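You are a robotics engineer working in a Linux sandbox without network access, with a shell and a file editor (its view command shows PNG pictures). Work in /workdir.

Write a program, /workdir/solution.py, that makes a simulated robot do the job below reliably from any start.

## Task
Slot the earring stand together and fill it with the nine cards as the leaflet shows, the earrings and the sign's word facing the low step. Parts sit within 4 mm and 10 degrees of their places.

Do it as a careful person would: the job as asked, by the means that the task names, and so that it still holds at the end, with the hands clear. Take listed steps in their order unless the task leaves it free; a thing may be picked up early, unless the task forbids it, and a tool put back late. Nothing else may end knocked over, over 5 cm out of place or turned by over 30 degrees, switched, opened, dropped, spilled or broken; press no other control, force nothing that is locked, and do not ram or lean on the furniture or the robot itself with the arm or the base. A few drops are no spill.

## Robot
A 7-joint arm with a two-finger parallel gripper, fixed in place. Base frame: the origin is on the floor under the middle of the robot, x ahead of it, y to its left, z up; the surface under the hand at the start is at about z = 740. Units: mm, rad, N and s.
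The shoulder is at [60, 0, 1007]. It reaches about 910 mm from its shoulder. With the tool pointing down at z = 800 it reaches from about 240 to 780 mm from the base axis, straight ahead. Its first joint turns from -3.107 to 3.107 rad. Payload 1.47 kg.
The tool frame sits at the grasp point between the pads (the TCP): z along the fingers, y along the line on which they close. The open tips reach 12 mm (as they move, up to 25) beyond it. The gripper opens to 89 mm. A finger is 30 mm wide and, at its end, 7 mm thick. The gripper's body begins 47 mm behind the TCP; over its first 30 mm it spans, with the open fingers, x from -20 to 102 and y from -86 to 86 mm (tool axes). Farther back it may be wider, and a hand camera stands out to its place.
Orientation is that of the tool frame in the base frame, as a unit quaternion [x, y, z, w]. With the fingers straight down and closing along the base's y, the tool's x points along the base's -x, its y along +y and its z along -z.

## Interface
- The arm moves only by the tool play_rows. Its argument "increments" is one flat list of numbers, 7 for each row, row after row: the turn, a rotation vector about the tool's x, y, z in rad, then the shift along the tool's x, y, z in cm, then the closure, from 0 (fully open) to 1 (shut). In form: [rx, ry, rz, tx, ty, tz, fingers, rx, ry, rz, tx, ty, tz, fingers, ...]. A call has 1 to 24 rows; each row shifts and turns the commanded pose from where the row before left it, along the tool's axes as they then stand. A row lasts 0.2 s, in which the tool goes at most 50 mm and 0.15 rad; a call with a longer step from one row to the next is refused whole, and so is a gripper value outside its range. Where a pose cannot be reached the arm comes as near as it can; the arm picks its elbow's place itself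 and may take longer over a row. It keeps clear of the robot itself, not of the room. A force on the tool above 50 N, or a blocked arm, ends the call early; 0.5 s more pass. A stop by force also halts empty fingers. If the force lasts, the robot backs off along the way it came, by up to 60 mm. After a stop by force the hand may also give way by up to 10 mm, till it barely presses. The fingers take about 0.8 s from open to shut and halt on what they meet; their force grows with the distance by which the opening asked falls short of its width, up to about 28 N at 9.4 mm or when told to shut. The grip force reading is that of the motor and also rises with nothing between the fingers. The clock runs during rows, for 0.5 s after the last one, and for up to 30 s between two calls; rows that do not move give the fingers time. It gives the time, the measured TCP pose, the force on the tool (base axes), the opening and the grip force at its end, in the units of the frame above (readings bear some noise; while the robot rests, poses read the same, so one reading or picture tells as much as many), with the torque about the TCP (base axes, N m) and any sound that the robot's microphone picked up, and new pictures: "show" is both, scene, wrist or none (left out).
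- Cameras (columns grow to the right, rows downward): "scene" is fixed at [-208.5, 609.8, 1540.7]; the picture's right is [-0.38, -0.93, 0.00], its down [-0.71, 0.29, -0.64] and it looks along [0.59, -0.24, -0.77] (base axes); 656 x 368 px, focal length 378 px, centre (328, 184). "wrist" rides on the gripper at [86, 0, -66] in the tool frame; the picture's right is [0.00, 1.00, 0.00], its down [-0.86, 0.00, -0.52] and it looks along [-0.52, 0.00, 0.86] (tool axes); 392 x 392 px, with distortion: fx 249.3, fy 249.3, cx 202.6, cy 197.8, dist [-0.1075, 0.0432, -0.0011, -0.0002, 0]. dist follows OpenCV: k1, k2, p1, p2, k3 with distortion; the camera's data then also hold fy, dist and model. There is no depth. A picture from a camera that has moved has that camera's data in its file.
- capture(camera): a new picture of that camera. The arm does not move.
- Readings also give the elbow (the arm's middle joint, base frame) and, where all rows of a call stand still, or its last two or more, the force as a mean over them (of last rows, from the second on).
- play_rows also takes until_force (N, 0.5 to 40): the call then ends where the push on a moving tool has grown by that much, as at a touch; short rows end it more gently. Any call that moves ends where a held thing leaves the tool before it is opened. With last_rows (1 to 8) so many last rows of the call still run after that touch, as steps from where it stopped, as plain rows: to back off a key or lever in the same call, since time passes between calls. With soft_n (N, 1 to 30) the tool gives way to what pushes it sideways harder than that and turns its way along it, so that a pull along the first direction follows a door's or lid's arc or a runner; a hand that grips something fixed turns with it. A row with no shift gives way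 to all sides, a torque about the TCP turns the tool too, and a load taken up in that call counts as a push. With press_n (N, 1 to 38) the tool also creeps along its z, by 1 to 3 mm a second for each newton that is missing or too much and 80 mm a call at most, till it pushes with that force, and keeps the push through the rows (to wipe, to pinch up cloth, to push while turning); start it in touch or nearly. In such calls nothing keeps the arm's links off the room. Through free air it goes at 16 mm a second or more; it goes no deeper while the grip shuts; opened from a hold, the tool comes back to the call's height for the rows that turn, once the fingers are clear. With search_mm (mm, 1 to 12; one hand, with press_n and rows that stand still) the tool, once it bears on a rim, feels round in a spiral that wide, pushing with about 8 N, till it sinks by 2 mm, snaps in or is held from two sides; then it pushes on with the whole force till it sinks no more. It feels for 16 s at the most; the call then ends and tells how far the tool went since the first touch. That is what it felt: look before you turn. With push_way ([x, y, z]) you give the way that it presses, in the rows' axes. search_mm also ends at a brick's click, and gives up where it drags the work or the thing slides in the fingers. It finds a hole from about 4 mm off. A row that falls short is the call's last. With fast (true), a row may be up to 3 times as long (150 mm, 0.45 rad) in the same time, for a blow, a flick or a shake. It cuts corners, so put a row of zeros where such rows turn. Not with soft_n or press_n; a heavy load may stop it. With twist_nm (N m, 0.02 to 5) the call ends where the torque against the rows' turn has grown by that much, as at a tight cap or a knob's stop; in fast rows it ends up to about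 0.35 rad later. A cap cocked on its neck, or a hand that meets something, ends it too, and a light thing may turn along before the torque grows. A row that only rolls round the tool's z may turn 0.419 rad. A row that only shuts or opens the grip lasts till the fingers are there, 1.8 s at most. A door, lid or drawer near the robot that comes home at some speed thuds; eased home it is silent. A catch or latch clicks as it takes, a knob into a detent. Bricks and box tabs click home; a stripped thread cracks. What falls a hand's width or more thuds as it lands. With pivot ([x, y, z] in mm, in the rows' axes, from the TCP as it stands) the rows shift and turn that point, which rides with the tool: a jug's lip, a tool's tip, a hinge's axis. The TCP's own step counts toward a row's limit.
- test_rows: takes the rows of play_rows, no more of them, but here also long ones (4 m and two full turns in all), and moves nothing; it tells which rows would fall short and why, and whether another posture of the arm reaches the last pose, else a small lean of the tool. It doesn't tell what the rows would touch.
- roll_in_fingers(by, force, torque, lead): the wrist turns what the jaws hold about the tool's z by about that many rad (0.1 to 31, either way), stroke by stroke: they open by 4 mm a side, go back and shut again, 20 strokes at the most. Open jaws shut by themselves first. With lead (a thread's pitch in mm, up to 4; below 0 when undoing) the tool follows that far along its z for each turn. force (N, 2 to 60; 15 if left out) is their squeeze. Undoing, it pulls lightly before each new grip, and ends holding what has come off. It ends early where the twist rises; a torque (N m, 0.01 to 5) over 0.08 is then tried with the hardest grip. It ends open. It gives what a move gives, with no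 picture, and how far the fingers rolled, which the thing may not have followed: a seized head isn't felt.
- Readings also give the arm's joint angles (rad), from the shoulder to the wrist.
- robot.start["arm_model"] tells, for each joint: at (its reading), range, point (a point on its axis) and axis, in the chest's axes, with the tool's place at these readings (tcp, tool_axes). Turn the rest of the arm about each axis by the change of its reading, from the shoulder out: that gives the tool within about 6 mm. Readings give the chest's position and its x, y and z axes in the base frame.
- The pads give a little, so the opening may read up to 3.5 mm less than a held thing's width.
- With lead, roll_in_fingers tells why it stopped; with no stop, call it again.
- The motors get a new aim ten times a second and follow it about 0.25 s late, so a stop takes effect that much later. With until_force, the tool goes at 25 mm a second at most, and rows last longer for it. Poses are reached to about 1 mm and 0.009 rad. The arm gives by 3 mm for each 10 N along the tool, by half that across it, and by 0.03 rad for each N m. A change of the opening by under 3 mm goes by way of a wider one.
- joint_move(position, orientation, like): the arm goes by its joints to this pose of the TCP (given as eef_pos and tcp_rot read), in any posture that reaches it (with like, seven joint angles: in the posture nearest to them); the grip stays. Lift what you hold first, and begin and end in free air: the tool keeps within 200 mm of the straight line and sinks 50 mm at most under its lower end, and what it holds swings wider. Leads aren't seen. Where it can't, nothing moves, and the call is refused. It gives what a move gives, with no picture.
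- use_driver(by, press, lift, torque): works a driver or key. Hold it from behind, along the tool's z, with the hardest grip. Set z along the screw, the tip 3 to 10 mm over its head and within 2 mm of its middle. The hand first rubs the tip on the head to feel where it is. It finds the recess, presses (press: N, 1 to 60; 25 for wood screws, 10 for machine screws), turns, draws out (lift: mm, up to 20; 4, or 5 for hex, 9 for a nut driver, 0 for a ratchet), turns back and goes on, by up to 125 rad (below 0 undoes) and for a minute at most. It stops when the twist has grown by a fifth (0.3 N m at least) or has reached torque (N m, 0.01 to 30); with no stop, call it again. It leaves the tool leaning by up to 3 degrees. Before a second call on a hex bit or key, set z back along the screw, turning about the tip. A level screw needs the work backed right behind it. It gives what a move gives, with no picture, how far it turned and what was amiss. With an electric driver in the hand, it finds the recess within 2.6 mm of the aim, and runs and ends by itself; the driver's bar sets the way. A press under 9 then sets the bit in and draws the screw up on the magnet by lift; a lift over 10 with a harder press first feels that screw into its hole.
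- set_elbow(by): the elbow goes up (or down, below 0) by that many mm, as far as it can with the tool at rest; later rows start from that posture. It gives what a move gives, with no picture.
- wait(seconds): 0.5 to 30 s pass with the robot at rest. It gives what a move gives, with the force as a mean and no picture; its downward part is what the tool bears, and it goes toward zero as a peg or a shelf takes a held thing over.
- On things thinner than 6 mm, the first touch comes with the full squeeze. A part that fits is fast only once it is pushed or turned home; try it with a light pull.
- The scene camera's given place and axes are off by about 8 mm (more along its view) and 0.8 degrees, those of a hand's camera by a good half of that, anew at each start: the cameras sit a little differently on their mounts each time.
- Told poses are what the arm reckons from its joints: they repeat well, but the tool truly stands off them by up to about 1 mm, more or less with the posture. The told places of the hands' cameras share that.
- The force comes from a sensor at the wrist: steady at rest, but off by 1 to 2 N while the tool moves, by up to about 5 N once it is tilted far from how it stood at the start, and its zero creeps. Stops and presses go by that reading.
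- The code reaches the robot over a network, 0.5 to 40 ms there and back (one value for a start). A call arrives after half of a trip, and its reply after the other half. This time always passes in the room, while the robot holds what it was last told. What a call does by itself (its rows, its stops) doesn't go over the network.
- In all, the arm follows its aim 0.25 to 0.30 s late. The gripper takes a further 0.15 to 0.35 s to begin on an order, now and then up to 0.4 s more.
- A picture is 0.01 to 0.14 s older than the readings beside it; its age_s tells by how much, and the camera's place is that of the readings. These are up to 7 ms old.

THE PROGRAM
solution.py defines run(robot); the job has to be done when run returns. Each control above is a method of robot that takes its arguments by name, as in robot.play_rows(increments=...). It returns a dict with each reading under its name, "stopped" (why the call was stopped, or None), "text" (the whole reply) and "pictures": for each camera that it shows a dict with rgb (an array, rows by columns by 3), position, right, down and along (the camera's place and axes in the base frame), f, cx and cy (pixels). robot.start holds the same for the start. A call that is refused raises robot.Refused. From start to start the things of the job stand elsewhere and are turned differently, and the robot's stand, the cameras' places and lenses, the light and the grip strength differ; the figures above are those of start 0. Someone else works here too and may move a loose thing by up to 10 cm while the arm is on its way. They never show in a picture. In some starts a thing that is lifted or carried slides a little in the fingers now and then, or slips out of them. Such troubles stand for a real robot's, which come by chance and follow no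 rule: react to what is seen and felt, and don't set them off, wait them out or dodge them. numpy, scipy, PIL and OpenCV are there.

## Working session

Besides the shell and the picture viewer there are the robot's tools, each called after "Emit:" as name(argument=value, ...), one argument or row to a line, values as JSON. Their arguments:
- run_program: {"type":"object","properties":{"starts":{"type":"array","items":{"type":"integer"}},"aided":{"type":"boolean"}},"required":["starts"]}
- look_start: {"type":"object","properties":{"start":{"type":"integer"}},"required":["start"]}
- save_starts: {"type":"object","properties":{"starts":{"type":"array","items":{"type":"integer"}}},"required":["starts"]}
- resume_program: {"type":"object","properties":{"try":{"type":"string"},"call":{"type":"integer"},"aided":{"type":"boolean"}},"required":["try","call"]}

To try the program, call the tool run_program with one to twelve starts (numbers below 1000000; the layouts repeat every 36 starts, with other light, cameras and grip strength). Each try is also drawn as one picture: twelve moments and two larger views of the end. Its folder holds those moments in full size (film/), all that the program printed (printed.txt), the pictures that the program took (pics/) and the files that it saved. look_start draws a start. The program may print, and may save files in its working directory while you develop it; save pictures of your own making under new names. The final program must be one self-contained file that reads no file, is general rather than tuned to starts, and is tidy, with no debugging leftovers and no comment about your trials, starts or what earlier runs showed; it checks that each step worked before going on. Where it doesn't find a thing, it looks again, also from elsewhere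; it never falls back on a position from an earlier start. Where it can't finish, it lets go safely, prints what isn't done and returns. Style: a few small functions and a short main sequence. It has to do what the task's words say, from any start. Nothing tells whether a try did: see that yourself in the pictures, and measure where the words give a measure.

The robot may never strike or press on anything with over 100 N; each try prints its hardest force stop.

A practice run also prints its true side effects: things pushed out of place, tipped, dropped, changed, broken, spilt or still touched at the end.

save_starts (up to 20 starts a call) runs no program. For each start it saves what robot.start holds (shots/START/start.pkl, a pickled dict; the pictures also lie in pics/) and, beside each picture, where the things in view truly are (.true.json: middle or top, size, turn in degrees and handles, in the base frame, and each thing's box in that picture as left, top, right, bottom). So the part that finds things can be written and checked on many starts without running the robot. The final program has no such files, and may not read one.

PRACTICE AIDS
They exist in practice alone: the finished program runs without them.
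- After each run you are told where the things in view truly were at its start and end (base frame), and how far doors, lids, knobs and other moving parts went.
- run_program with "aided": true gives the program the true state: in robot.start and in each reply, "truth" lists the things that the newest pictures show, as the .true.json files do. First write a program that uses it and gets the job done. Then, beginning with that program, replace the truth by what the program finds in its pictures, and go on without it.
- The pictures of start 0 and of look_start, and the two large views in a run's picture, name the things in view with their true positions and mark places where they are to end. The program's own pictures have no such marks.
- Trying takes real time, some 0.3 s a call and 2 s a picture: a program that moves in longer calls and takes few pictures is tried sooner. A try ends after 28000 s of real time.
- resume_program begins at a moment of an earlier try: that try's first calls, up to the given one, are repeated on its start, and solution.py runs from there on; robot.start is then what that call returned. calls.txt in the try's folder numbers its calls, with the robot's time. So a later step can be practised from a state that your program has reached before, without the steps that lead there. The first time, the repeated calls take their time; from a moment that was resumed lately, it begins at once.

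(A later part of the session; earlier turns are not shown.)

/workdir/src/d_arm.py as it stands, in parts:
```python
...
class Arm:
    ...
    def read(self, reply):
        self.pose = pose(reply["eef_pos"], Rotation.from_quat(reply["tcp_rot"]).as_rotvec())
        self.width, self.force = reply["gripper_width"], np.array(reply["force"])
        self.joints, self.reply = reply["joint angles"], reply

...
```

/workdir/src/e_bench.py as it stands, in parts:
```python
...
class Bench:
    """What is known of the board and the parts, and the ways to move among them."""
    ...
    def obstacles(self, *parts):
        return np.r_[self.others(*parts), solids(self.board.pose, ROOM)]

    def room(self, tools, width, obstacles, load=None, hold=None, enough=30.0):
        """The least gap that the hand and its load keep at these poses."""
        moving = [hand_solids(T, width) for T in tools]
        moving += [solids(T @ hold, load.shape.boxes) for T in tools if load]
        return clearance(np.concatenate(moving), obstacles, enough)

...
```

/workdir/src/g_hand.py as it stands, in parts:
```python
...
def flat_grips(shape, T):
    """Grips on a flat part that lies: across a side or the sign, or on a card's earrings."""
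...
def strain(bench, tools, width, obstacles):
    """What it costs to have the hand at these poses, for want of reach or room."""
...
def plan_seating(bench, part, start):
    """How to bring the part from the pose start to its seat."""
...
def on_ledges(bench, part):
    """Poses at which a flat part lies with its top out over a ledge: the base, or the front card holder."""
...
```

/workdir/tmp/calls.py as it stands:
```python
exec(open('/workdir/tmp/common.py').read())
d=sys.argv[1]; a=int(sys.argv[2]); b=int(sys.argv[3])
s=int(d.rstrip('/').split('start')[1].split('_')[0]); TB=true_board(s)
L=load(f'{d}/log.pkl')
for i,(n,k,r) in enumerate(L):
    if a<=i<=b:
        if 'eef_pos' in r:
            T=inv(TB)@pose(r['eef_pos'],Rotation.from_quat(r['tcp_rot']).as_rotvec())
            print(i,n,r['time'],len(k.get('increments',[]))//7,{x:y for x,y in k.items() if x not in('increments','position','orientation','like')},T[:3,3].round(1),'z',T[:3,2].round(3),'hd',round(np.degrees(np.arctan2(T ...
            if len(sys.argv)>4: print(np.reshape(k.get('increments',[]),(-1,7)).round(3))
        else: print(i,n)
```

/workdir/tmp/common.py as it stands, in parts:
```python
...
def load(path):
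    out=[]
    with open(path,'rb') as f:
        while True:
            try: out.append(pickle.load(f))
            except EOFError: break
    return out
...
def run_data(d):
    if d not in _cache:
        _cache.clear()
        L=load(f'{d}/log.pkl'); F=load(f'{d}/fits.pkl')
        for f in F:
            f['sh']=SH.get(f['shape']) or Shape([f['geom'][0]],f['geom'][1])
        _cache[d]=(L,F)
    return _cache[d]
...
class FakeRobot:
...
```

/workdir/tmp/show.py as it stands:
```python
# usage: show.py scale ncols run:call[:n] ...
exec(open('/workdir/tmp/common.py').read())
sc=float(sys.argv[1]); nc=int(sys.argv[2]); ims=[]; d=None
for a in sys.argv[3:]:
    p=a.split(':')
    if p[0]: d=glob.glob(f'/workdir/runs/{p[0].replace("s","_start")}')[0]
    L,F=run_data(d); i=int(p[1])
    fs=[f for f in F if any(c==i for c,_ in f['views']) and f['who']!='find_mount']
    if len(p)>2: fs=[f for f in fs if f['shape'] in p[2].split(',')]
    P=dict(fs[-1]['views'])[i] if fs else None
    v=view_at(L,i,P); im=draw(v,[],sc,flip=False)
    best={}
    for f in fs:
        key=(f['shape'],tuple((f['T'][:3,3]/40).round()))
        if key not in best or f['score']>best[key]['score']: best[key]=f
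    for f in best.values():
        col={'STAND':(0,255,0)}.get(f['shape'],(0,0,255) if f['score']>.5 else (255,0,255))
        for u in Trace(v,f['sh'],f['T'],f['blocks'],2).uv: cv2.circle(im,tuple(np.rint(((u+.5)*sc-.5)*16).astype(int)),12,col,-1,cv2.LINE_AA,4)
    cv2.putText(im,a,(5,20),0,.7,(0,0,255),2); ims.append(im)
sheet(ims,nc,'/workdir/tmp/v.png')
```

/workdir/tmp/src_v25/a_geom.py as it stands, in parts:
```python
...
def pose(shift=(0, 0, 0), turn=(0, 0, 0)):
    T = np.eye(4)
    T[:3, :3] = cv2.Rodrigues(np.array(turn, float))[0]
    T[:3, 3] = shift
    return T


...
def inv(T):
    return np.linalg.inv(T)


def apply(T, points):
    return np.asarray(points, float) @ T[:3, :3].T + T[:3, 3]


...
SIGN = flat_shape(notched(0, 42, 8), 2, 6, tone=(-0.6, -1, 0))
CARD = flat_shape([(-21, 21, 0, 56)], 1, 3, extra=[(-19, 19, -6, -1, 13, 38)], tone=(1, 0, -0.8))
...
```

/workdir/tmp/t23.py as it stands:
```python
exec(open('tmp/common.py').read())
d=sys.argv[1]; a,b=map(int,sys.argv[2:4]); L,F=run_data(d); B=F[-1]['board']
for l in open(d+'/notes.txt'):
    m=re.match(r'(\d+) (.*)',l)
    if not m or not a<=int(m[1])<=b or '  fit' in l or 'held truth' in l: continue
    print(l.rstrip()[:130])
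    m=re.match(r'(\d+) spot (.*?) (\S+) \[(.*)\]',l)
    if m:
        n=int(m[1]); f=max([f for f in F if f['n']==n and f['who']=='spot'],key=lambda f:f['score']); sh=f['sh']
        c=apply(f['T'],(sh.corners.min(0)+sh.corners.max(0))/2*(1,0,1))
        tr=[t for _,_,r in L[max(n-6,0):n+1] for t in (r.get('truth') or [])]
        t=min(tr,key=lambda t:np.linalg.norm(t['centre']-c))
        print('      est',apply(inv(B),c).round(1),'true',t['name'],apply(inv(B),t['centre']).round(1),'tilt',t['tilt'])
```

View /workdir/runs/028_start65/film.png

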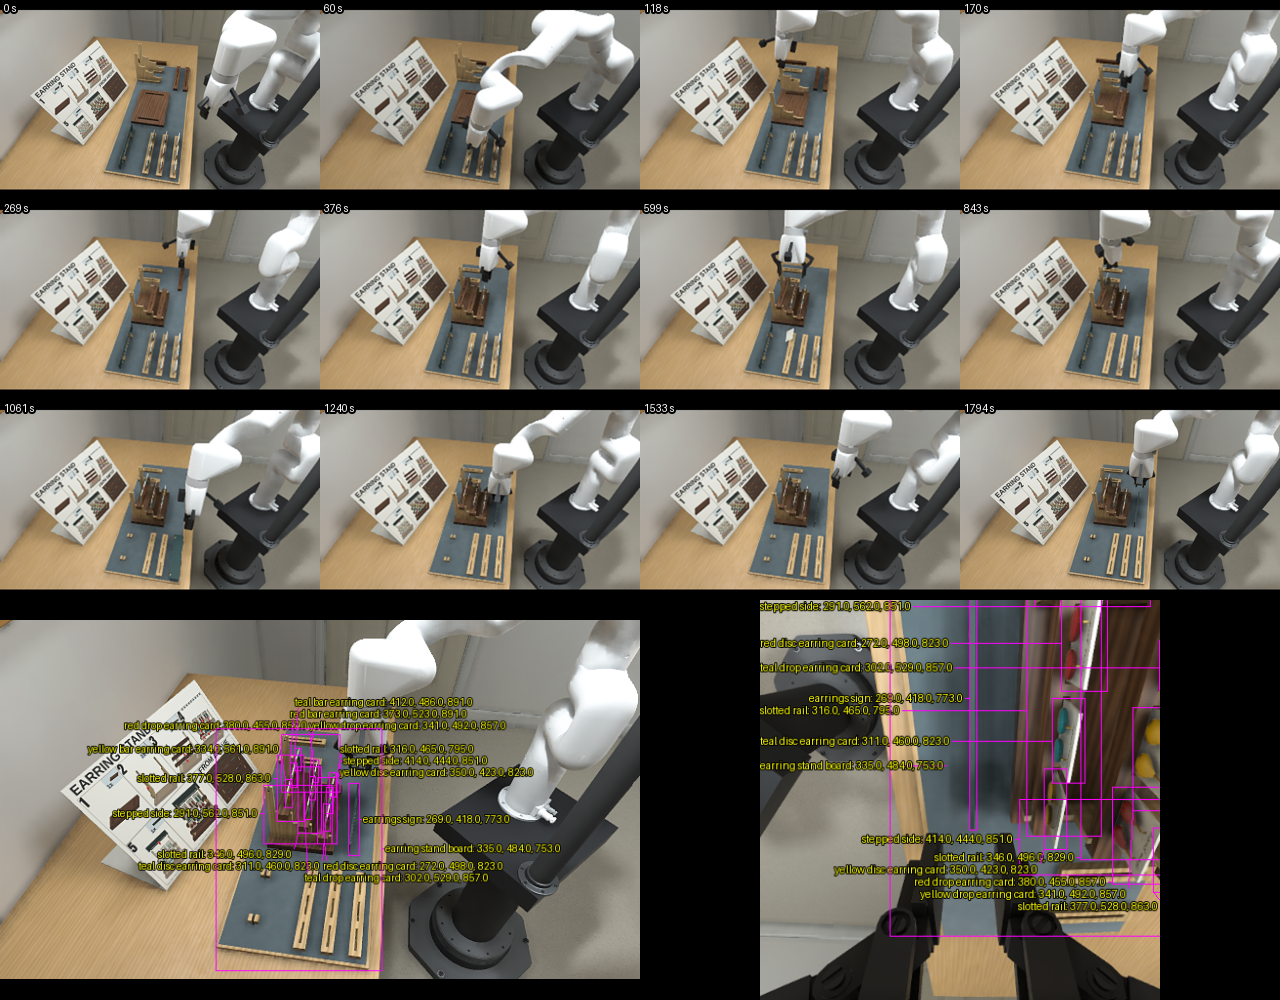

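```bash
cd /workdir && export OMP_NUM_THREADS=1 && cat > tmp/t24.py <<'EOF'
exec(open('tmp/common.py').read())
for d in sorted(glob.glob('runs/02[038]_*')):
    L,F=run_data(d); B=F[-1]['board']; tot=0; out=[]
    for l in open(d+'/notes.txt'):
        m=re.match(r'(\d+) inserted (.*?) \((.*?)\) (\S+)',l)
        if not m: continue
        n=int(m[1]); tot+=1
        k=n
        while L[k-1][0]=='play_rows' and 'until_force' in L[k-1][1]: k-=1
        zs=[L[i][2]['eef_pos'][2]-L[n][2]['eef_pos'][2]+float(m[4]) for i in range(k+1,n+1)]
        fs=[B[:3,:3].T@(np.array(L[i][2]['force'])-L[k][2]['force']) for i in range(k+1,n+1)]
        if zs and zs[0]>4: out.append(f"   {n} {m[2]} ({m[3]}) "+' | '.join(f'{z:.1f} {f.round(1)}' for z,f in zip(zs,fs)))
    print(d,tot,len(out)); print('\n'.join(out[:9]))
L,F=run_data('runs/028_start65'); last=None
for i,(n,k,r) in enumerate(L):
    for t in r.get('truth') or []:
        if 'board' in t['name']:
            c=np.array(t['centre'])
            if last is None or np.linalg.norm(c-last)>1.5: print(i,c,t['yaw']); last=c
EOF
python tmp/t24.py | cut -c1-170
```

```text
runs/020_start10 22 11
   128 yellow disc (0, 0) 7.6 [ 0.3 -0.6  0.3] | 7.6 [ 0.4 -0.1  0. ]
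   147 teal disc (0, 0) 7.3 [ 0.1 -0.3  0. ] | 1.1 [ 0.1 -0.4  0.7]
   175 red drop (0, 0) 7.8 [0.5 0.1 0.6] | 7.7 [ 0.3 -0.1  0.6]
   181 red drop (0, 0) 7.5 [ 0.1 -0.2  0.8] | 7.2 [ 0.3 -0.6  1.2]
   187 red drop (2.5, 0) 7.4 [-0.1 -0.2 -0.1] | 7.4 [ 0.1 -0.6  0.3]
   193 red drop (-2.5, 0) 13.7 [ 0.1 -0.5  0.1] | 13.3 [-0.4 -0.4 -0.5]
   200 red drop (0, 2) 13.2 [ 0.3 -0.4 -2.4] | 7.2 [ 0.4 -1.3 -1.7] | 7.2 [ 0.6 -1.1 -1.5]
   227 teal drop (0, 0) 6.4 [ 0.3 -0.3 -0.3] | 1.1 [ 0.9 -1.3  4.1]
   311 yellow bar (0, 0) 6.0 [-0.1 -0.1 -0.4] | 1.1 [ 0.1 -1.   4.3]
runs/020_start11 15 1
   81 middle rail (0, 0) 4.5 [ 0.6 -1.   0.5] | 0.8 [ 0.3 -0.4  1. ]
runs/020_start19 4 4
   41 left side (0, 0) 12.9 [0.1 1.1 0.4] | 12.5 [0.4 1.2 0.8]
   47 left side (0, 0) 18.0 [-0.1 -0.1 -1.6] | 18.7 [ 0.1 -0.6 -1.7]
   53 left side (2.5, 0) 10.2 [0.3 0.8 0.6] | 10.3 [0.4 1.1 0.7]
   61 left side (-2.5, 0) 7.2 [-0.4 -0.4 -0.9] | 4.8 [-0.4 -0.3  0. ] | 2.7 [-0.6  0.1 -1. ] | 2.1 [-0.6  2.4  4.2]
runs/020_start21 20 8
   108 yellow disc (0, 0) 7.6 [ 0.2 -0.2  0. ] | 1.1 [ 0.1 -0.4  0.5]
   122 teal disc (0, 0) 4.7 [ 0.  -0.3  0.5] | 4.6 [-0.2 -0.2  0.7]
   128 teal disc (0, 0) 4.3 [ 0.4 -0.2  0.5] | 4.2 [ 0.4 -0.2  0.9]
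   134 teal disc (2.5, 0) 10.9 [-0.2 -0.1  0.3] | 10.6 [-0.4 -0.2  0.5]
   140 teal disc (-2.5, 0) 11.0 [0.1 0.3 0.2] | 10.7 [ 0.4 -0.3  0.6]
   146 teal disc (0, 2) 11.8 [0.3 0.  0.6] | 11.9 [-0.1  0.1  0.5]
   152 teal disc (0, -2) 4.2 [0.3 0.3 0.7] | 4.2 [0.2 0.1 0.8]
   218 teal bar (0, 0) 6.8 [-0.4 -0.2 -0.2] | 1.6 [ 0.  -0.8  3.9]
runs/020_start25 9 9
   244 right side (0, 0) 17.7 [ 0.1  0.5 -1.4] | 17.5 [ 0.1 -0.1 -1.5]
   250 right side (0, 0) 16.2 [-0.1  0.5  0.4] | 15.9 [-0.2  0.6  0.4]
   256 right side (2.5, 0) 16.0 [0.  0.1 0.7] | 15.7 [0.4 0.1 1.1]
   262 right side (-2.5, 0) 16.2 [0.  0.3 0.1] | 15.9 [-0.3  0.   0. ]
   268 right side (0, 2) 16.0 [0.  0.4 0.4] | 15.7 [0.1 0.2 0.8]
   274 right side (0, -2) 16.0 [0.1 0.1 0.7] | 15.8 [-0.2  0.4  0.9]
   280 right side (5, 0) 15.7 [-0.1  0.   0.7] | 15.3 [-0.3  0.3  0.7]
   286 right side (-5, 0) 15.1 [0.2 0.5 1. ] | 15.2 [0.1 0.6 1.1]
   292 right side (0, 0) 15.5 [-0.3  0.4  0.7] | 15.3 [-0.1  0.4  0.7]
runs/020_start26 11 3
   200 yellow disc (0, 0) 6.5 [-0.7 -0.8 -0.3] | 1.7 [-0.4 -0.4  0.7]
   214 teal disc (0, 0) 7.3 [0.3 0.1 0.1] | 1.8 [ 0.2 -0.4  0.7]
   241 red drop (0, 0) 6.8 [ 0.1 -0.5  0. ] | 1.9 [-0.4 -0.1  0.5]
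runs/023_start19 18 9
   117 yellow disc (0, 0) 7.3 [ 0.  -0.3 -0.1] | 0.9 [-0.2 -0.4  0.9]
   132 teal disc (0, 0) 7.8 [-0.2 -0.6  0.1] | 1.6 [-0.4 -1.3  0.6]
   147 red disc (0, 0) 7.9 [-0.2 -0.5 -0.1] | 7.6 [-0.1 -0.8 -0.1]
   154 red disc (0, 0) 7.7 [-0.2 -0.9 -0.1] | 1.0 [-0.1 -0.9  0.4]
   169 red drop (0, 0) 7.8 [ 0.2 -0.2  0.1] | 7.4 [-0.1 -0.4 -0.5]
   192 yellow drop (0, 0) 6.2 [-0.6 -0.2  0.6] | 0.6 [-0.1 -0.4  0.4]
   207 teal drop (0, 0) 7.1 [ 0.4 -0.2  0.6] | 0.8 [ 0.6 -0.7  1.3]
   250 yellow bar (0, 0) 7.1 [ 0.1 -0.5  0. ] | 0.9 [ 0.4 -0.6  0.6]
   266 sign (0, 0) 15.8 [-0.3 -0.3  0.7] | 15.5 [ 0.1 -0.9  0.7]
runs/023_start26 29 18
   36 left side (0, 0) 17.9 [-0.4 -2.7 -2.5] | 17.5 [-0.1 -2.6 -2.4]
   43 left side (0, 0) 13.5 [ 0.1 -1.3 -2.6] | 13.5 [ 0.2 -1.3 -2.3]
   50 left side (2.5, 0) 13.3 [-0.1 -1.1 -0.8] | 13.3 [-0.2 -0.9 -1.7]
   57 left side (-2.5, 0) 13.0 [ 0.1 -1.  -1.5] | 13.0 [ 0.4 -0.7 -1.5]
   64 left side (0, 2) 12.4 [ 0.1  0.1 -0.9] | 12.4 [-0.2 -0.8 -1.1]
   71 left side (0, -2) 12.1 [-0.8 -0.2 -2. ] | 12.1 [-0.6  0.  -0.9]
   79 left side (5, 0) 13.2 [0.3 0.4 1.5] | 11.8 [ 0.2 -0.5  1.4] | 11.9 [-0.1  0.1  0.8]
   88 left side (-5, 0) 15.3 [ 0.7 -0.6 -1.2] | 14.0 [ 0.4 -0.6 -1.4] | 11.3 [ 0.2  0.4 -0.3] | 11.3 [ 0.3 -0.4  0. ]
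   96 left side (0, 0) 12.2 [-0.  -0.6 -0.6] | 10.7 [-0.3 -0.6  0.7] | 10.8 [-0.1 -0.4  0.5]
runs/023_start30 15 0

runs/023_start32 17 2
   50 right side (0, 0) 12.8 [-0.4 -0.2  1.2] | 12.7 [-0.4  0.1  1.3]
   126 yellow disc (0, 0) 6.6 [ 0.4 -0.4  0.5] | 6.2 [-0.1  0.  -0.1]
runs/028_start64 13 4
   197 yellow disc (0, 0) 6.7 [ 0.1 -0.2  0.2] | 0.5 [ 0.1 -0.1  0.6]
   213 teal disc (0, 0) 10.1 [ 0.2 -0.2  0. ] | 4.2 [ 0.1 -0.6  0.7] | 4.2 [ 0.1 -0.8  0.8]
   225 teal disc (0, 0) 7.0 [ 0.1 -0.5  0.5] | 0.5 [-0.  -0.4  0.7]
   337 red drop (0, 0) 7.3 [-0.1  0.1 -0.1] | 1.0 [-0.1 -0.4  0.6]
runs/028_start65 14 2
   67 low rail (0, 0) 4.1 [ 0.1 -0.4 -0.2] | 0.8 [0.1 0.2 0.7]
   144 yellow disc (0, 0) 6.0 [ 0.4 -0.1  0.2] | 0.7 [ 0.3 -0.4  1.1]
runs/028_start66 31 21
   128 yellow disc (0, 0) 8.4 [-0.1 -0.4  0.2] | 8.4 [ 0.  -0.5  0.5]
   270 teal disc (0, 0) 12.0 [ 0.4 -0.4  0.8] | 11.9 [ 0.1 -0.2  0.9]
   282 teal disc (0, 0) 12.4 [ 0.2 -0.2  0.5] | 12.4 [ 0.1 -0.3  0.7]
   290 teal disc (2.5, 0) 9.7 [-0.2  0.3  0.6] | 9.1 [-0.2 -0.1  0.7] | 8.6 [-0.3 -0.1  0.8] | 8.6 [-0.6 -0.1  0.4]
   296 teal disc (-2.5, 0) 11.3 [0.  0.  0.2] | 11.0 [ 0.2 -0.3  0.4]
   310 teal disc (0, 0) 11.7 [-0.2 -0.5  0.6] | 11.2 [-0.2 -0.1 -0.1] | 8.1 [-0.1 -0.7  0.3] | 7.0 [ 0.2 -0.8  0.1]
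   316 teal disc (5, 0) 8.8 [-0.1 -0.4  0.8] | 8.7 [-0.1 -0.4  0.7]
   322 teal disc (-5, 0) 9.1 [ 0.2 -0.3  0.8] | 9.0 [ 0.1 -0.4  0.8]
   334 teal disc (0, 0) 7.5 [ 0.1 -0.3 -0.3] | 1.0 [ 0.1 -0.2  0.3]
runs/028_start67 30 22
   67 low rail (0, 0) 4.1 [ 0.2 -0.4 -0.1] | 0.8 [0.  0.1 0.7]
   175 red disc (0, 0) 9.1 [ 0.4 -0.6  0.8] | 8.3 [ 0.5 -0.9  0.6] | 8.2 [ 0.3 -1.1  1.1]
   187 red disc (0, 0) 8.0 [ 0.2 -0.6 -0.1] | 7.8 [ 0.3 -0.6  0.3]
   193 red disc (2.5, 0) 7.9 [-0.4 -0.4  0.2] | 7.8 [-0.6 -0.6  0.5]
   199 red disc (-2.5, 0) 9.4 [-0.1 -0.1  1.1] | 9.3 [ 0.1 -0.1  0.8]
   211 red disc (0, 0) 8.1 [-0.4 -0.2  0.6] | 8.0 [-0.4 -0.5  0.7]
   217 red disc (5, 0) 9.3 [ 0.1 -0.5  1. ] | 9.3 [-0.1 -0.6  0.9]
   223 red disc (-5, 0) 9.4 [0.4 0.1 0.5] | 9.2 [-0.1 -0.1  0.6]
   235 red disc (0, 0) 6.0 [-0.3 -0.4  0. ] | 0.7 [-0.2 -1.1  0.7]
0 [343. 491. 753.] -45.0
427 [336. 485. 753.] -44.0
```

```bash
cd /workdir && export OMP_NUM_THREADS=1 && cat > tmp/t25.py <<'EOF'
exec(open('tmp/common.py').read())
for d in sorted(glob.glob('runs/02[0348]_*')):
    L,F=run_data(d); B=F[-1]['board']; e=[]; h=[]; dr=[]; fy=[]
    for f in F:
        if f['who']=='line_up' and f['shape']=='RAIL':
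            tr=[t for t in L[f['n']][2].get('truth') or [] if 'rail' in t['name']]
            if not tr: continue
            t=min(tr,key=lambda t:np.linalg.norm(t['centre']-f['T'][:3,3]))
            e.append(B[:3,:3].T@(f['T'][:3,3]-t['centre']))
            n=f['n']; P=lambda i:pose(L[i][2]['eef_pos'],Rotation.from_quat(L[i][2]['tcp_rot']).as_rotvec())
            if L[n+1][0]=='play_rows' and 'until_force' in L[n+1][1]:
                dr.append([(B[:3,:3].T@(apply(P(i),(0,0,64))-f['T'][:3,3]))[1] for i in (n+1,n+2)])
                fy.append((B[:3,:3].T@(np.array(L[n+2][2]['force'])-L[n+1][2]['force']))[1])
    for l in open(d+'/notes.txt'):
        m=re.match(r'\d+ +held truth \w+ (disc|drop|bar) \[(.*?)\]',l)
        if m: h.append([float(x) for x in m[2].split()])
    if e: print(d,len(e),'rail est-true',np.mean(e,0).round(1),'held true-est',np.median(h,0).round(1),'tip-rail',np.median(dr,0).round(1),np.std(dr,0).round(1),'fy',np.mean(fy).round(2))
print([t for t in L[0][2]['truth'] if 'card' in t['name']][:3])
EOF
python tmp/t25.py | cut -c1-700
```

```text
runs/020_start10 14 rail est-true [0.4 0.6 1.2] held true-est [-0.8 -0.4 -1.8] tip-rail [ 0.1 -0.1] [0.6 0.4] fy -0.22
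runs/020_start11 9 rail est-true [-1.1 -0.4  1.7] held true-est [ 1.  -0.4 -1.3] tip-rail [0.2 0.4] [0.4 0.3] fy -0.18
runs/020_start21 14 rail est-true [0.2 0.1 1.6] held true-est [-0.4 -0.3 -2.3] tip-rail [0.  0.1] [1. 1.] fy -0.04
runs/020_start26 6 rail est-true [-0.9 -0.3  1.8] held true-est [ 0.4  0.4 -2.2] tip-rail [-0.   0.2] [0.5 0.4] fy -0.27
runs/023_start19 11 rail est-true [-0.5  1.   1.4] held true-est [ 0.5 -0.5 -1.5] tip-rail [-0.1 -0. ] [0.3 0.3] fy -0.48
runs/023_start26 14 rail est-true [-0.7 -0.3  2. ] held true-est [ 0.   0.4 -2. ] tip-rail [0.1 0.3] [0.8 0.8] fy -0.1
runs/023_start30 9 rail est-true [-0.1 -1.4  2. ] held true-est [ 0.   0.9 -1.4] tip-rail [0.1 0.7] [0.5 0.5] fy -0.12
runs/023_start32 10 rail est-true [ 0.8 -0.4  1.6] held true-est [-1.  -0.2 -1.1] tip-rail [0.  0.2] [0.2 0.3] fy -0.07
runs/024_start33 13 rail est-true [-0.   0.5  0. ] held true-est [-0.2 -1.  -1. ] tip-rail [-0.   0.1] [0.4 0.4] fy -0.13
runs/024_start34 11 rail est-true [ 1.1  0.8 -0.2] held true-est [-1.3 -0.5 -1.1] tip-rail [-0.1  0.1] [0.4 0.5] fy -0.35
runs/024_start35 13 rail est-true [ 0.8 -0.1  1.3] held true-est [-0.6  0.  -1.2] tip-rail [0.  0.4] [0.1 0.3] fy -0.13
runs/028_start64 7 rail est-true [0.6 0.6 0.6] held true-est [-0.6 -0.1 -0.3] tip-rail [-0.2  0.1] [0.6 0.4] fy -0.2
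runs/028_start65 9 rail est-true [ 0.2 -0.5  2. ] held true-est [-0.6 -0.2 -1.2] tip-rail [-0.3  0.4] [0.3 0.4] fy -0.35
runs/028_start66 26 rail est-true [0.9 0.3 2.1] held true-est [-1.2  0.1 -2.6] tip-rail [0.1 0.3] [0.7 0.8] fy -0.19
runs/028_start67 24 rail est-true [-0.5  1.2  2. ] held true-est [-0.2 -0.  -2.2] tip-rail [-0.1  0. ] [0.7 0.7] fy -0.33
[{'name': 'red disc earring card', 'centre': [148.0, 579.0, 786.0], 'size': [42.0, 7.0, 56.0], 'yaw': -45.0, 'tilt': 7, 'foot_top_z': [757.0, 814.0]}, {'name': 'teal disc earring card', 'centre': [231.0, 574.0, 786.0], 'size': [42.0, 7.0, 56.0], 'yaw': -45.0, 'tilt': 7, 'foot_top_z': [757.0, 814.0]}, {'name': 'yellow disc earring card', 'centre': [65.0, 584.0, 786.0], 'size': [42.0, 7.0, 56.0], 'yaw': -45.0, 'tilt': 7, 'foot_top_z': [757.0, 814.0]}]
```

```bash
cd /workdir && export OMP_NUM_THREADS=1 && python tmp/calls.py runs/028_start65 421 431 | cut -c1-230; python - <<'EOF'
exec(open('tmp/common.py').read())
L,F=run_data('runs/028_start65'); B=F[-1]['board']
for i in list(range(380,400,6))+list(range(419,433)):
    print(i,[(t['name'][-5:],apply(inv(B),t['centre']).round(1).tolist(),t['tilt']) for t in L[i][2].get('truth') or [] if 'board' in t['name'] or 'sign' in t['name']], L[i][2].get('joint angles'))
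EOF
python tmp/t23.py runs/028_start66 195 340 | grep -v "push on the tool"| cut -c1-120
```

```text
421 play_rows 1066.6 24 {} [-248.4 -167.4   60.7] z [ 0.005  0.19  -0.982] hd 180.0 F [0.3, -0.2, -1.5] M [0.06, 0.02, -0.01] w 40.0 0.1 
422 play_rows 1067.3 1 {} [-248.4 -167.4   60.7] z [ 0.005  0.19  -0.982] hd 180.0 F [0.1, -0.3, -1.3] M [0.08, -0.01, -0.01] w 40.0 0.0 
423 capture
424 play_rows 1068.4 2 {} [-248.5 -167.2   60.8] z [ 0.004  0.183 -0.983] hd 180.0 F [0.2, -0.6, -1.3] M [0.09, 0.0, 0.0] w 40.0 0.1 
425 play_rows 1070.2 6 {'until_force': 5} [-249.  -163.5   42.3] z [ 0.004  0.183 -0.983] hd 180.0 F [0.3, -0.3, -1.4] M [0.08, 0.02, 0.0] w 40.0 0.1 
426 play_rows 1073.1 12 {'press_n': 2} [-248.8 -160.4   35.4] z [ 0.004  0.187 -0.982] hd 180.0 F [1.4, 1.0, 1.4] M [0.18, -0.05, -0.01] w 40.4 0.8 
427 play_rows 1075.5 5 {} [-247.6 -155.5   39.1] z [ 0.002  0.197 -0.98 ] hd -179.5 F [6.4, 3.2, 6.3] M [0.13, -0.21, 0.43] w 4.4 25.5 
428 play_rows 1078.6 10 {'until_force': 12} [-248.6 -128.5   74.2] z [-0.002  0.178 -0.984] hd 179.7 F [0.2, -0.3, -1.5] M [0.06, 0.01, -0.01] w 4.0 25.6 
429 play_rows 1080.5 7 {'until_force': 15} [-248.2 -128.7   94.7] z [-0.002  0.178 -0.984] hd 179.7 F [0.2, -0.5, -1.6] M [0.1, 0.01, -0.01] w 4.0 25.7 
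430 play_rows 1084.3 16 {} [   0.1 -130.2   92.4] z [-0.001 -0.003 -1.   ] hd 180.0 F [0.2, -0.3, -1.4] M [0.05, 0.05, -0.02] w 4.0 25.4 
431 play_rows 1087.5 13 {'until_force': 2.5} [   0.7 -131.    57.7] z [-0.001 -0.003 -1.   ] hd 180.0 F [0.4, -0.3, -1.2] M [0.05, 0.06, -0.02] w 4.0 25.4 
380 [(' sign', [-240.9, 64.2, 39.6], 0)] [0.946, 1.068, 0.506, 1.035, -0.03, 0.916, -1.175]
386 [(' sign', [-231.8, 25.3, 0.6], 90)] None
392 [(' sign', [-231.8, 25.3, 0.6], 90)] None
398 [(' sign', [-231.8, 25.3, 0.6], 90), ('board', [-0.6, -25.1, -0.4], 0)] [1.655, 0.496, -0.227, 1.56, -0.159, 0.878, 2.796]
419 [(' sign', [-251.0, -155.0, 14.6], 90), ('board', [-0.6, -25.1, -0.4], 0)] None
420 [(' sign', [-251.0, -155.0, 14.6], 90), ('board', [-0.6, -25.1, -0.4], 0)] [1.309, 0.021, 0.113, 2.194, 0.379, 0.709, -2.841]
421 [(' sign', [-251.0, -155.0, 14.6], 90), ('board', [-0.6, -25.1, -0.4], 0)] [1.599, 0.443, -0.005, 1.962, -0.239, 0.62, -0.576]
422 [(' sign', [-251.0, -155.0, 14.6], 90), ('board', [-0.6, -25.1, -0.4], 0)] [1.599, 0.443, -0.005, 1.962, -0.239, 0.62, -0.576]
423 [(' sign', [-251.0, -155.0, 14.6], 90), ('board', [-0.6, -25.1, -0.4], 0)] None
424 [(' sign', [-251.0, -155.0, 14.6], 90), ('board', [-0.6, -25.1, -0.4], 0)] [1.593, 0.445, 0.0, 1.955, -0.23, 0.632, -0.585]
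425 [(' sign', [-251.0, -155.0, 14.6], 90), ('board', [-0.6, -25.1, -0.4], 0)] [1.59, 0.49, -0.003, 1.946, -0.241, 0.593, -0.578]
426 [(' sign', [-251.7, -150.1, 24.6], 54), ('board', [-0.6, -25.1, -0.4], 0)] [1.588, 0.508, -0.007, 1.943, -0.248, 0.576, -0.572]
427 [(' sign', [-249.6, -152.2, 24.6], 12), ('board', [-1.3, -34.3, -0.4], 0)] [1.587, 0.504, -0.01, 1.941, -0.255, 0.572, -0.581]
428 [(' sign', [-251.0, -125.3, 59.6], 10), ('board', [-1.3, -35.7, -0.4], 0)] [1.527, 0.497, 0.021, 1.833, -0.206, 0.691, -0.653]
429 [(' sign', [-250.3, -126.1, 80.6], 10), ('board', [-1.3, -35.7, -0.4], 0)] [1.522, 0.461, 0.028, 1.822, -0.201, 0.737, -0.663]
430 [(' sign', [-2.1, -129.8, 77.6], 1), ('board', [-1.3, -35.7, -0.4], 0)] [1.114, 0.166, -0.007, 2.22, 0.005, 0.759, -1.253]
431 [(' sign', [-1.4, -130.5, 42.6], 1), ('board', [-1.3, -35.7, -0.4], 0)] [1.107, 0.234, 0.0, 2.248, 0.005, 0.663, -1.253]
432 [(' sign', [-1.4, -129.0, 19.6], 0), ('board', [-1.3, -35.7, -0.4], 0)] [1.105, 0.236, 0.0, 2.246, 0.003, 0.663, -1.253]
195 spot teal disc 0.76 [ 264.  -78.    1.  -42. -101.  101.]
      est [244.4 -98.3   1.3] true teal disc earring card [244.6 -98.4   0.6] tilt 90
195 matches [0.76 0.   0.   0.76] [-0.1   0.    0.    0.25]
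195 move teal disc 0.04 22 0 [-312. -126.   15.    0. -127.  127.]
202 shut 16.3 [-0.4  0.2 -0.3]
202 gripped teal disc 16.3 [-0.4  0.2 -0.3] 25.1 0.04 1
219 spot teal disc 0.7 [-314. -125.   16.   91.    1.    0.]
      est [-313.8 -152.8   15.1] true teal disc earring card [-315.4 -153.8   14.6] tilt 90
219 matches [0.   0.76 0.78 0.  ] [ 0.   0.2 -0.1  0. ]
227 shut 0.0 [-2.   0.   1.8]
228 gripped teal disc 0.0 [-0.7  0.2 -0.3] 19.5 0.94 11
230 TROUBLE the fingers missed it
238 votes 2.98 [-325. -160.   31.]
245 spot teal disc 0.64 [-313. -126.   15.   91.   -0.    1.]
      est [-313.3 -154.2   14.3] true teal disc earring card [-315.4 -155.8   14.6] tilt 90
245 matches [0.   0.82 0.77 0.  ] [ 0.    0.19 -0.1   0.  ]
254 shut 6.1 [-1.3 -0.4  3.3]
255 gripped teal disc 1.9 [-0.8 -0.1 -0.4] 21.1 0.96 11
259 squared [ 0.4 -0.1 -2.6]
262 shut 1.9 [-0.7 -0.1 -0.3]
262 gripped teal disc 1.9 [-0.7 -0.1 -0.3] 21.1 0.96 1
270 inserted teal disc (0, 0) 11.9 [-0.7 -0.1  0.5]
273 squared [ 0.6 -0.  -0.3]
276 shut 1.9 [-0.7  0.1 -0.2]
276 gripped teal disc 1.9 [-0.7  0.1 -0.2] 21.0 0.96 1
282 inserted teal disc (0, 0) 12.4 [-0.9 -0.1  0.5]
290 inserted teal disc (2.5, 0) 8.6 [-1.   0.5  0.3]
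296 inserted teal disc (-2.5, 0) 11.0 [-1.  -0.3  0.4]
299 squared [-0.4 -0.5  0.2]
302 shut 1.9 [-0.7 -0.3 -0.2]
302 gripped teal disc 1.9 [-0.7 -0.3 -0.2] 20.9 0.96 1
310 inserted teal disc (0, 0) 7.0 [-1.4 -0.3  0. ]
316 inserted teal disc (5, 0) 8.7 [-1.2  0.1  0.5]
322 inserted teal disc (-5, 0) 9.0 [-1.2 -0.2  0.7]
325 squared [ 0.2  0.5 -0.2]
328 shut 1.9 [-1.   0.1 -0.2]
328 gripped teal disc 1.9 [-1.   0.1 -0.2] 21.2 0.96 1
334 inserted teal disc (0, 0) 1.0 [-1.3 -0.2  0.2]
339 check teal disc 0.65 [ 0.4  0.2  1.8  8.   0.2 -0. ]
```

```bash
cd /workdir && export OMP_NUM_THREADS=1 && awk '($1>=259 && $1<=335) || ($1>=425 && $1<=495)' runs/028_start66/notes.txt | grep -E "held truth|inserted|squared" | cut -c1-100; python tmp/calls.py runs/028_start66 266 270 | cut -c1-150; python - <<'EOF'
exec(open('tmp/common.py').read())
L,F=run_data('runs/028_start66'); B=F[-1]['board']
for i in (269,270,282,290,334):
    print(i,[(t['name'][:11],apply(inv(B),t['centre']).round(1).tolist(),t['tilt']) for t in L[i][2].get('truth') or [] if 'disc' in t['name'] or 'rail' in t['name'] and t['centre'][2]<800])
EOF
awk '($1>=160 && $1<=170)' runs/028_start66/notes.txt | grep matches
```

```text
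259 squared [ 0.4 -0.1 -2.6]
267   held truth teal disc [-0.9 -0.2 -2.5] 0 0.1
270 inserted teal disc (0, 0) 11.9 [-0.7 -0.1  0.5]
273 squared [ 0.6 -0.  -0.3]
279   held truth teal disc [-0.7  0.  -2.2] 0 0.0
282 inserted teal disc (0, 0) 12.4 [-0.9 -0.1  0.5]
285   held truth teal disc [-1.1  0.4 -2.7] 0 0.0
290 inserted teal disc (2.5, 0) 8.6 [-1.   0.5  0.3]
293   held truth teal disc [-0.8 -0.4 -3.1] 1 0.4
296 inserted teal disc (-2.5, 0) 11.0 [-1.  -0.3  0.4]
299 squared [-0.4 -0.5  0.2]
305   held truth teal disc [-0.3  0.1 -1.7] 0 0.2
310 inserted teal disc (0, 0) 7.0 [-1.4 -0.3  0. ]
313   held truth teal disc [-0.5  0.2 -2. ] 0 0.4
316 inserted teal disc (5, 0) 8.7 [-1.2  0.1  0.5]
319   held truth teal disc [ 0.4  0.5 -2.2] 0 0.2
322 inserted teal disc (-5, 0) 9.0 [-1.2 -0.2  0.7]
325 squared [ 0.2  0.5 -0.2]
331   held truth teal disc [-0.9  0.5 -2.4] 0 0.0
334 inserted teal disc (0, 0) 1.0 [-1.3 -0.2  0.2]
425 squared [ 0.7 -0.2 -2.5]
431   held truth red disc [-2.2  0.2 -1.9] 0 0.1
434 inserted red disc (0, 0) 8.7 [-1.5  0.2  0.6]
437 squared [-0.8  0.3 -0. ]
443   held truth red disc [-2.9  0.2 -2.5] 0 0.3
446 inserted red disc (0, 0) 7.6 [-1.7  0.1  0.7]
449   held truth red disc [-2.  -0.1 -2.1] 0 0.2
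452 inserted red disc (2.5, 0) 7.8 [-2.1  0.7  0.3]
455   held truth red disc [-2.1  0.1 -2.6] 0 0.2
458 inserted red disc (-2.5, 0) 9.0 [-1.7  0.4  0.8]
461 squared [ 0.2  0.3 -0.1]
467   held truth red disc [-3.1  0.4 -2.5] 0 0.1
470 inserted red disc (0, 0) 7.9 [-1.9  0.3  0.8]
473   held truth red disc [-2.3 -0.5 -2.6] 0 0.1
476 inserted red disc (5, 0) 8.6 [-1.5  0.5  0.8]
479   held truth red disc [-2.7  0.1 -2.6] 0 0.3
482 inserted red disc (-5, 0) 9.1 [-1.4  0.2  1.1]
485 squared [ 0.2 -0.6  0.3]
491   held truth red disc [-2.6 -0.  -2.7] 0 0.3
494 inserted red disc (0, 0) 6.7 [-1.7  0.1  0.2]
266 play_rows 669.2 11 {} [  0.7 -52.2 140.5] z [ 0.001 -0.001 -1.   ] hd 0.3 F [-0.5, -0.1, -0.4] M [0.02, -0.08, 0.0] w 1.9 21.1 
267 capture
268 play_rows 671.1 6 {'until_force': 4} [  0.1 -51.7 123.3] z [ 0.001 -0.001 -1.   ] hd 0.3 F [-0.5, 0.0, -0.4] M [0.02, -0.06, -0.01] w 1.9 20.9 
269 play_rows 672.6 12 {'until_force': 4} [  0.3 -51.6 121.4] z [ 0.001 -0.001 -1.   ] hd 0.3 F [-0.9, -0.4, 0.4] M [0.05, -0.07, 0.0] w 1.9 21.3 stop
270 play_rows 673.8 11 {'until_force': 5} [  0.2 -51.3 121.3] z [ 0.    -0.003 -1.   ] hd 0.3 F [-0.7, -0.1, 0.5] M [0.05, -0.05, 0.0] w 1.9 21.0 stop
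269 [('slotted rai', [-0.4, -49.6, 43.6], 3), ('red disc ea', [-250.4, -102.8, 30.6], 11), ('teal disc e', [-0.4, -54.6, 80.6], 0), ('yellow disc', [53.6, -58.5, 69.6], 11)]
270 [('slotted rai', [-0.4, -49.6, 43.6], 3), ('red disc ea', [-250.4, -102.8, 30.6], 11), ('teal disc e', [-1.4, -54.6, 80.6], 0), ('yellow disc', [53.6, -59.5, 69.6], 12)]
282 [('slotted rai', [-0.4, -49.6, 43.6], 2), ('red disc ea', [-250.4, -102.8, 30.6], 11), ('teal disc e', [-0.4, -54.6, 80.6], 0), ('yellow disc', [54.6, -58.5, 69.6], 10)]
290 [('slotted rai', [0.6, -51.6, 43.6], 2), ('red disc ea', [-250.4, -102.8, 30.6], 11), ('teal disc e', [1.6, -54.6, 76.6], 0), ('yellow disc', [55.6, -58.5, 69.6], 9)]
334 [('slotted rai', [-1.4, -52.6, 40.6], 0), ('red disc ea', [-250.4, -102.8, 30.6], 11), ('teal disc e', [-0.4, -54.6, 69.6], 0), ('yellow disc', [53.6, -51.5, 69.6], 8)]
168 matches [0.53 0.   0.   0.5 ] [ 0.12 -0.05 -0.1  -0.08]
```

```bash
cd /workdir && export OMP_NUM_THREADS=1 && cat >> tmp/common.py <<'EOF'
def state_at(d,n):
    L,F=run_data(d); st=[s for s in load(d+'/states.pkl') if s['n']<=n][-1]
    b=Bench(FakeRobot(L[0][2])); b.arm.mount=st['mount']; b.mat=st['mat']
    for p,v in zip(b.parts,st['parts']): p.pose,p.seated,p.last_seen,p.face_seen=v
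    b.arm.read([r for _,k,r in L[:st['n']+1] if 'eef_pos' in r][-1]); b.arm.aim=b.arm.pose
    return b,[p for p in b.parts if p.name==st['name']][0],st['n']
EOF
cat > tmp/t26.py <<'EOF'
exec(open('tmp/common.py').read())
b,p,n=state_at('runs/028_start66',656); print(n,p.name,(inv(b.board.pose)@p.pose).round(2))
for T in on_ledges(b,p): print('ledge',plan_seating(b,p,T)[0])
ob=b.obstacles(p)
for g in sorted(flat_grips(SIGN,p.pose),key=lambda g:g.cost)[:4]: print(g.cost,strain(b,[p.pose@g.at],g.opening,ob),b.room([p.pose@g.at],g.opening,ob))
b,p,n=state_at('runs/028_start64',255); ob=b.obstacles(p)
for g in sorted(flat_grips(CARD,p.pose),key=lambda g:g.cost)[:4]: print(g.cost,strain(b,[p.pose@g.at],g.opening,ob),b.room([p.pose@g.at],g.opening,ob))
L,F=run_data('runs/028_start64'); B=F[-1]['board']
for i in list(range(535,540))+list(range(564,568)):
    print(i,[(t['name'][:11],apply(inv(B),t['centre']).round(1).tolist(),t['tilt']) for t in L[i][2].get('truth') or [] if 'yellow bar' in t['name']])
b,p,n=state_at('runs/028_start64',528); print((inv(b.board.pose)@p.pose).round(2), (inv(b.board.pose)@b.base.pose)[:3,3])
EOF
python tmp/t26.py;  python tmp/calls.py runs/028_start64 535 539 | cut -c1-170; python tmp/show.py 1.3 3 028s64:524 028s64:526 028s64:534
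```

```text
656 sign [[   1.      0.     -0.01   -0.44]
 [   0.01   -0.01    1.   -154.21]
 [   0.     -1.     -0.01    1.83]
 [   0.      0.      0.      1.  ]]
ledge 0.9924070128604664
0.04 5.244788991694894 -2.744788991694894
0.04 5.244788991694894 -2.744788991694894
0.10999999999999999 5.099792400178215 -2.599792400178215
0.10999999999999999 5.264068351635221 -2.7640683516352214
0.04 8.649144867743566 -6.149144867743566
0.04 8.649149471833631 -6.149149471833631
0.10999999999999999 9.035493140235637 -6.535493140235637
0.10999999999999999 8.741465899929047 -6.241465899929047
535 [('yellow bar ', [-29.9, -105.5, 8.5], 100)]
536 [('yellow bar ', [-29.9, -105.5, 8.5], 100)]
537 [('yellow bar ', [-29.9, -105.5, 8.5], 100)]
538 [('yellow bar ', [-38.3, -102.6, 9.5], 94)]
539 [('yellow bar ', [-38.3, -102.6, 8.5], 100)]
564 [('yellow bar ', [-38.3, -102.6, 8.5], 100)]
565 [('yellow bar ', [-38.3, -102.6, 8.5], 101)]
566 [('yellow bar ', [-29.1, -103.3, 9.5], 108)]
567 [('yellow bar ', [-29.1, -103.3, 8.5], 101)]
[[  -0.58   -0.01    0.81  -52.56]
 [   0.78   -0.3     0.55 -121.11]
 [   0.24    0.96    0.18    6.7 ]
 [   0.      0.      0.      1.  ]] [-0.25861101 -0.41818608 18.05196983]
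535 play_rows 1421.2 2 {} [ -13.7 -128.5   53.1] z [-0.218  0.333 -0.917] hd -142.5 F [0.5, 0.2, 0.3] M [-0.06, 0.09, 0.06] w 28.5 0.1 
536 play_rows 1422.9 6 {'until_force': 5} [ -17.9 -121.7   35.6] z [-0.219  0.332 -0.917] hd -142.1 F [0.3, 0.1, 0.2] M [-0.03, 0.06, 0.05] w 28.5 0.0 
537 play_rows 1425.9 12 {'press_n': 2} [ -19.  -120.5   31.7] z [-0.219  0.335 -0.917] hd -142.1 F [0.3, 0.1, 2.2] M [-0.01, 0.04, 0.05] w 28.8 0.8 
538 play_rows 1427.3 5 {} [ -19.4 -121.    29.8] z [-0.22   0.332 -0.917] hd -142.0 F [0.5, 0.4, 0.6] M [-0.09, 0.1, 0.07] w 0.0 22.6 stopped in row 3: the held thing lef
539 play_rows 1430.4 10 {'until_force': 12} [ -39.  -105.4   79.7] z [-0.218  0.333 -0.917] hd -142.1 F [0.4, 0.1, 0.4] M [-0.05, 0.08, 0.06] w 0.0 23.0 Traceback (most recent call last):
  File "/workdir/tmp/show.py", line 11, in <module>
    v=view_at(L,i,P); im=draw(v,[],sc,flip=False)
  File "<string>", line 49, in view_at
KeyError: 'wrist'
```

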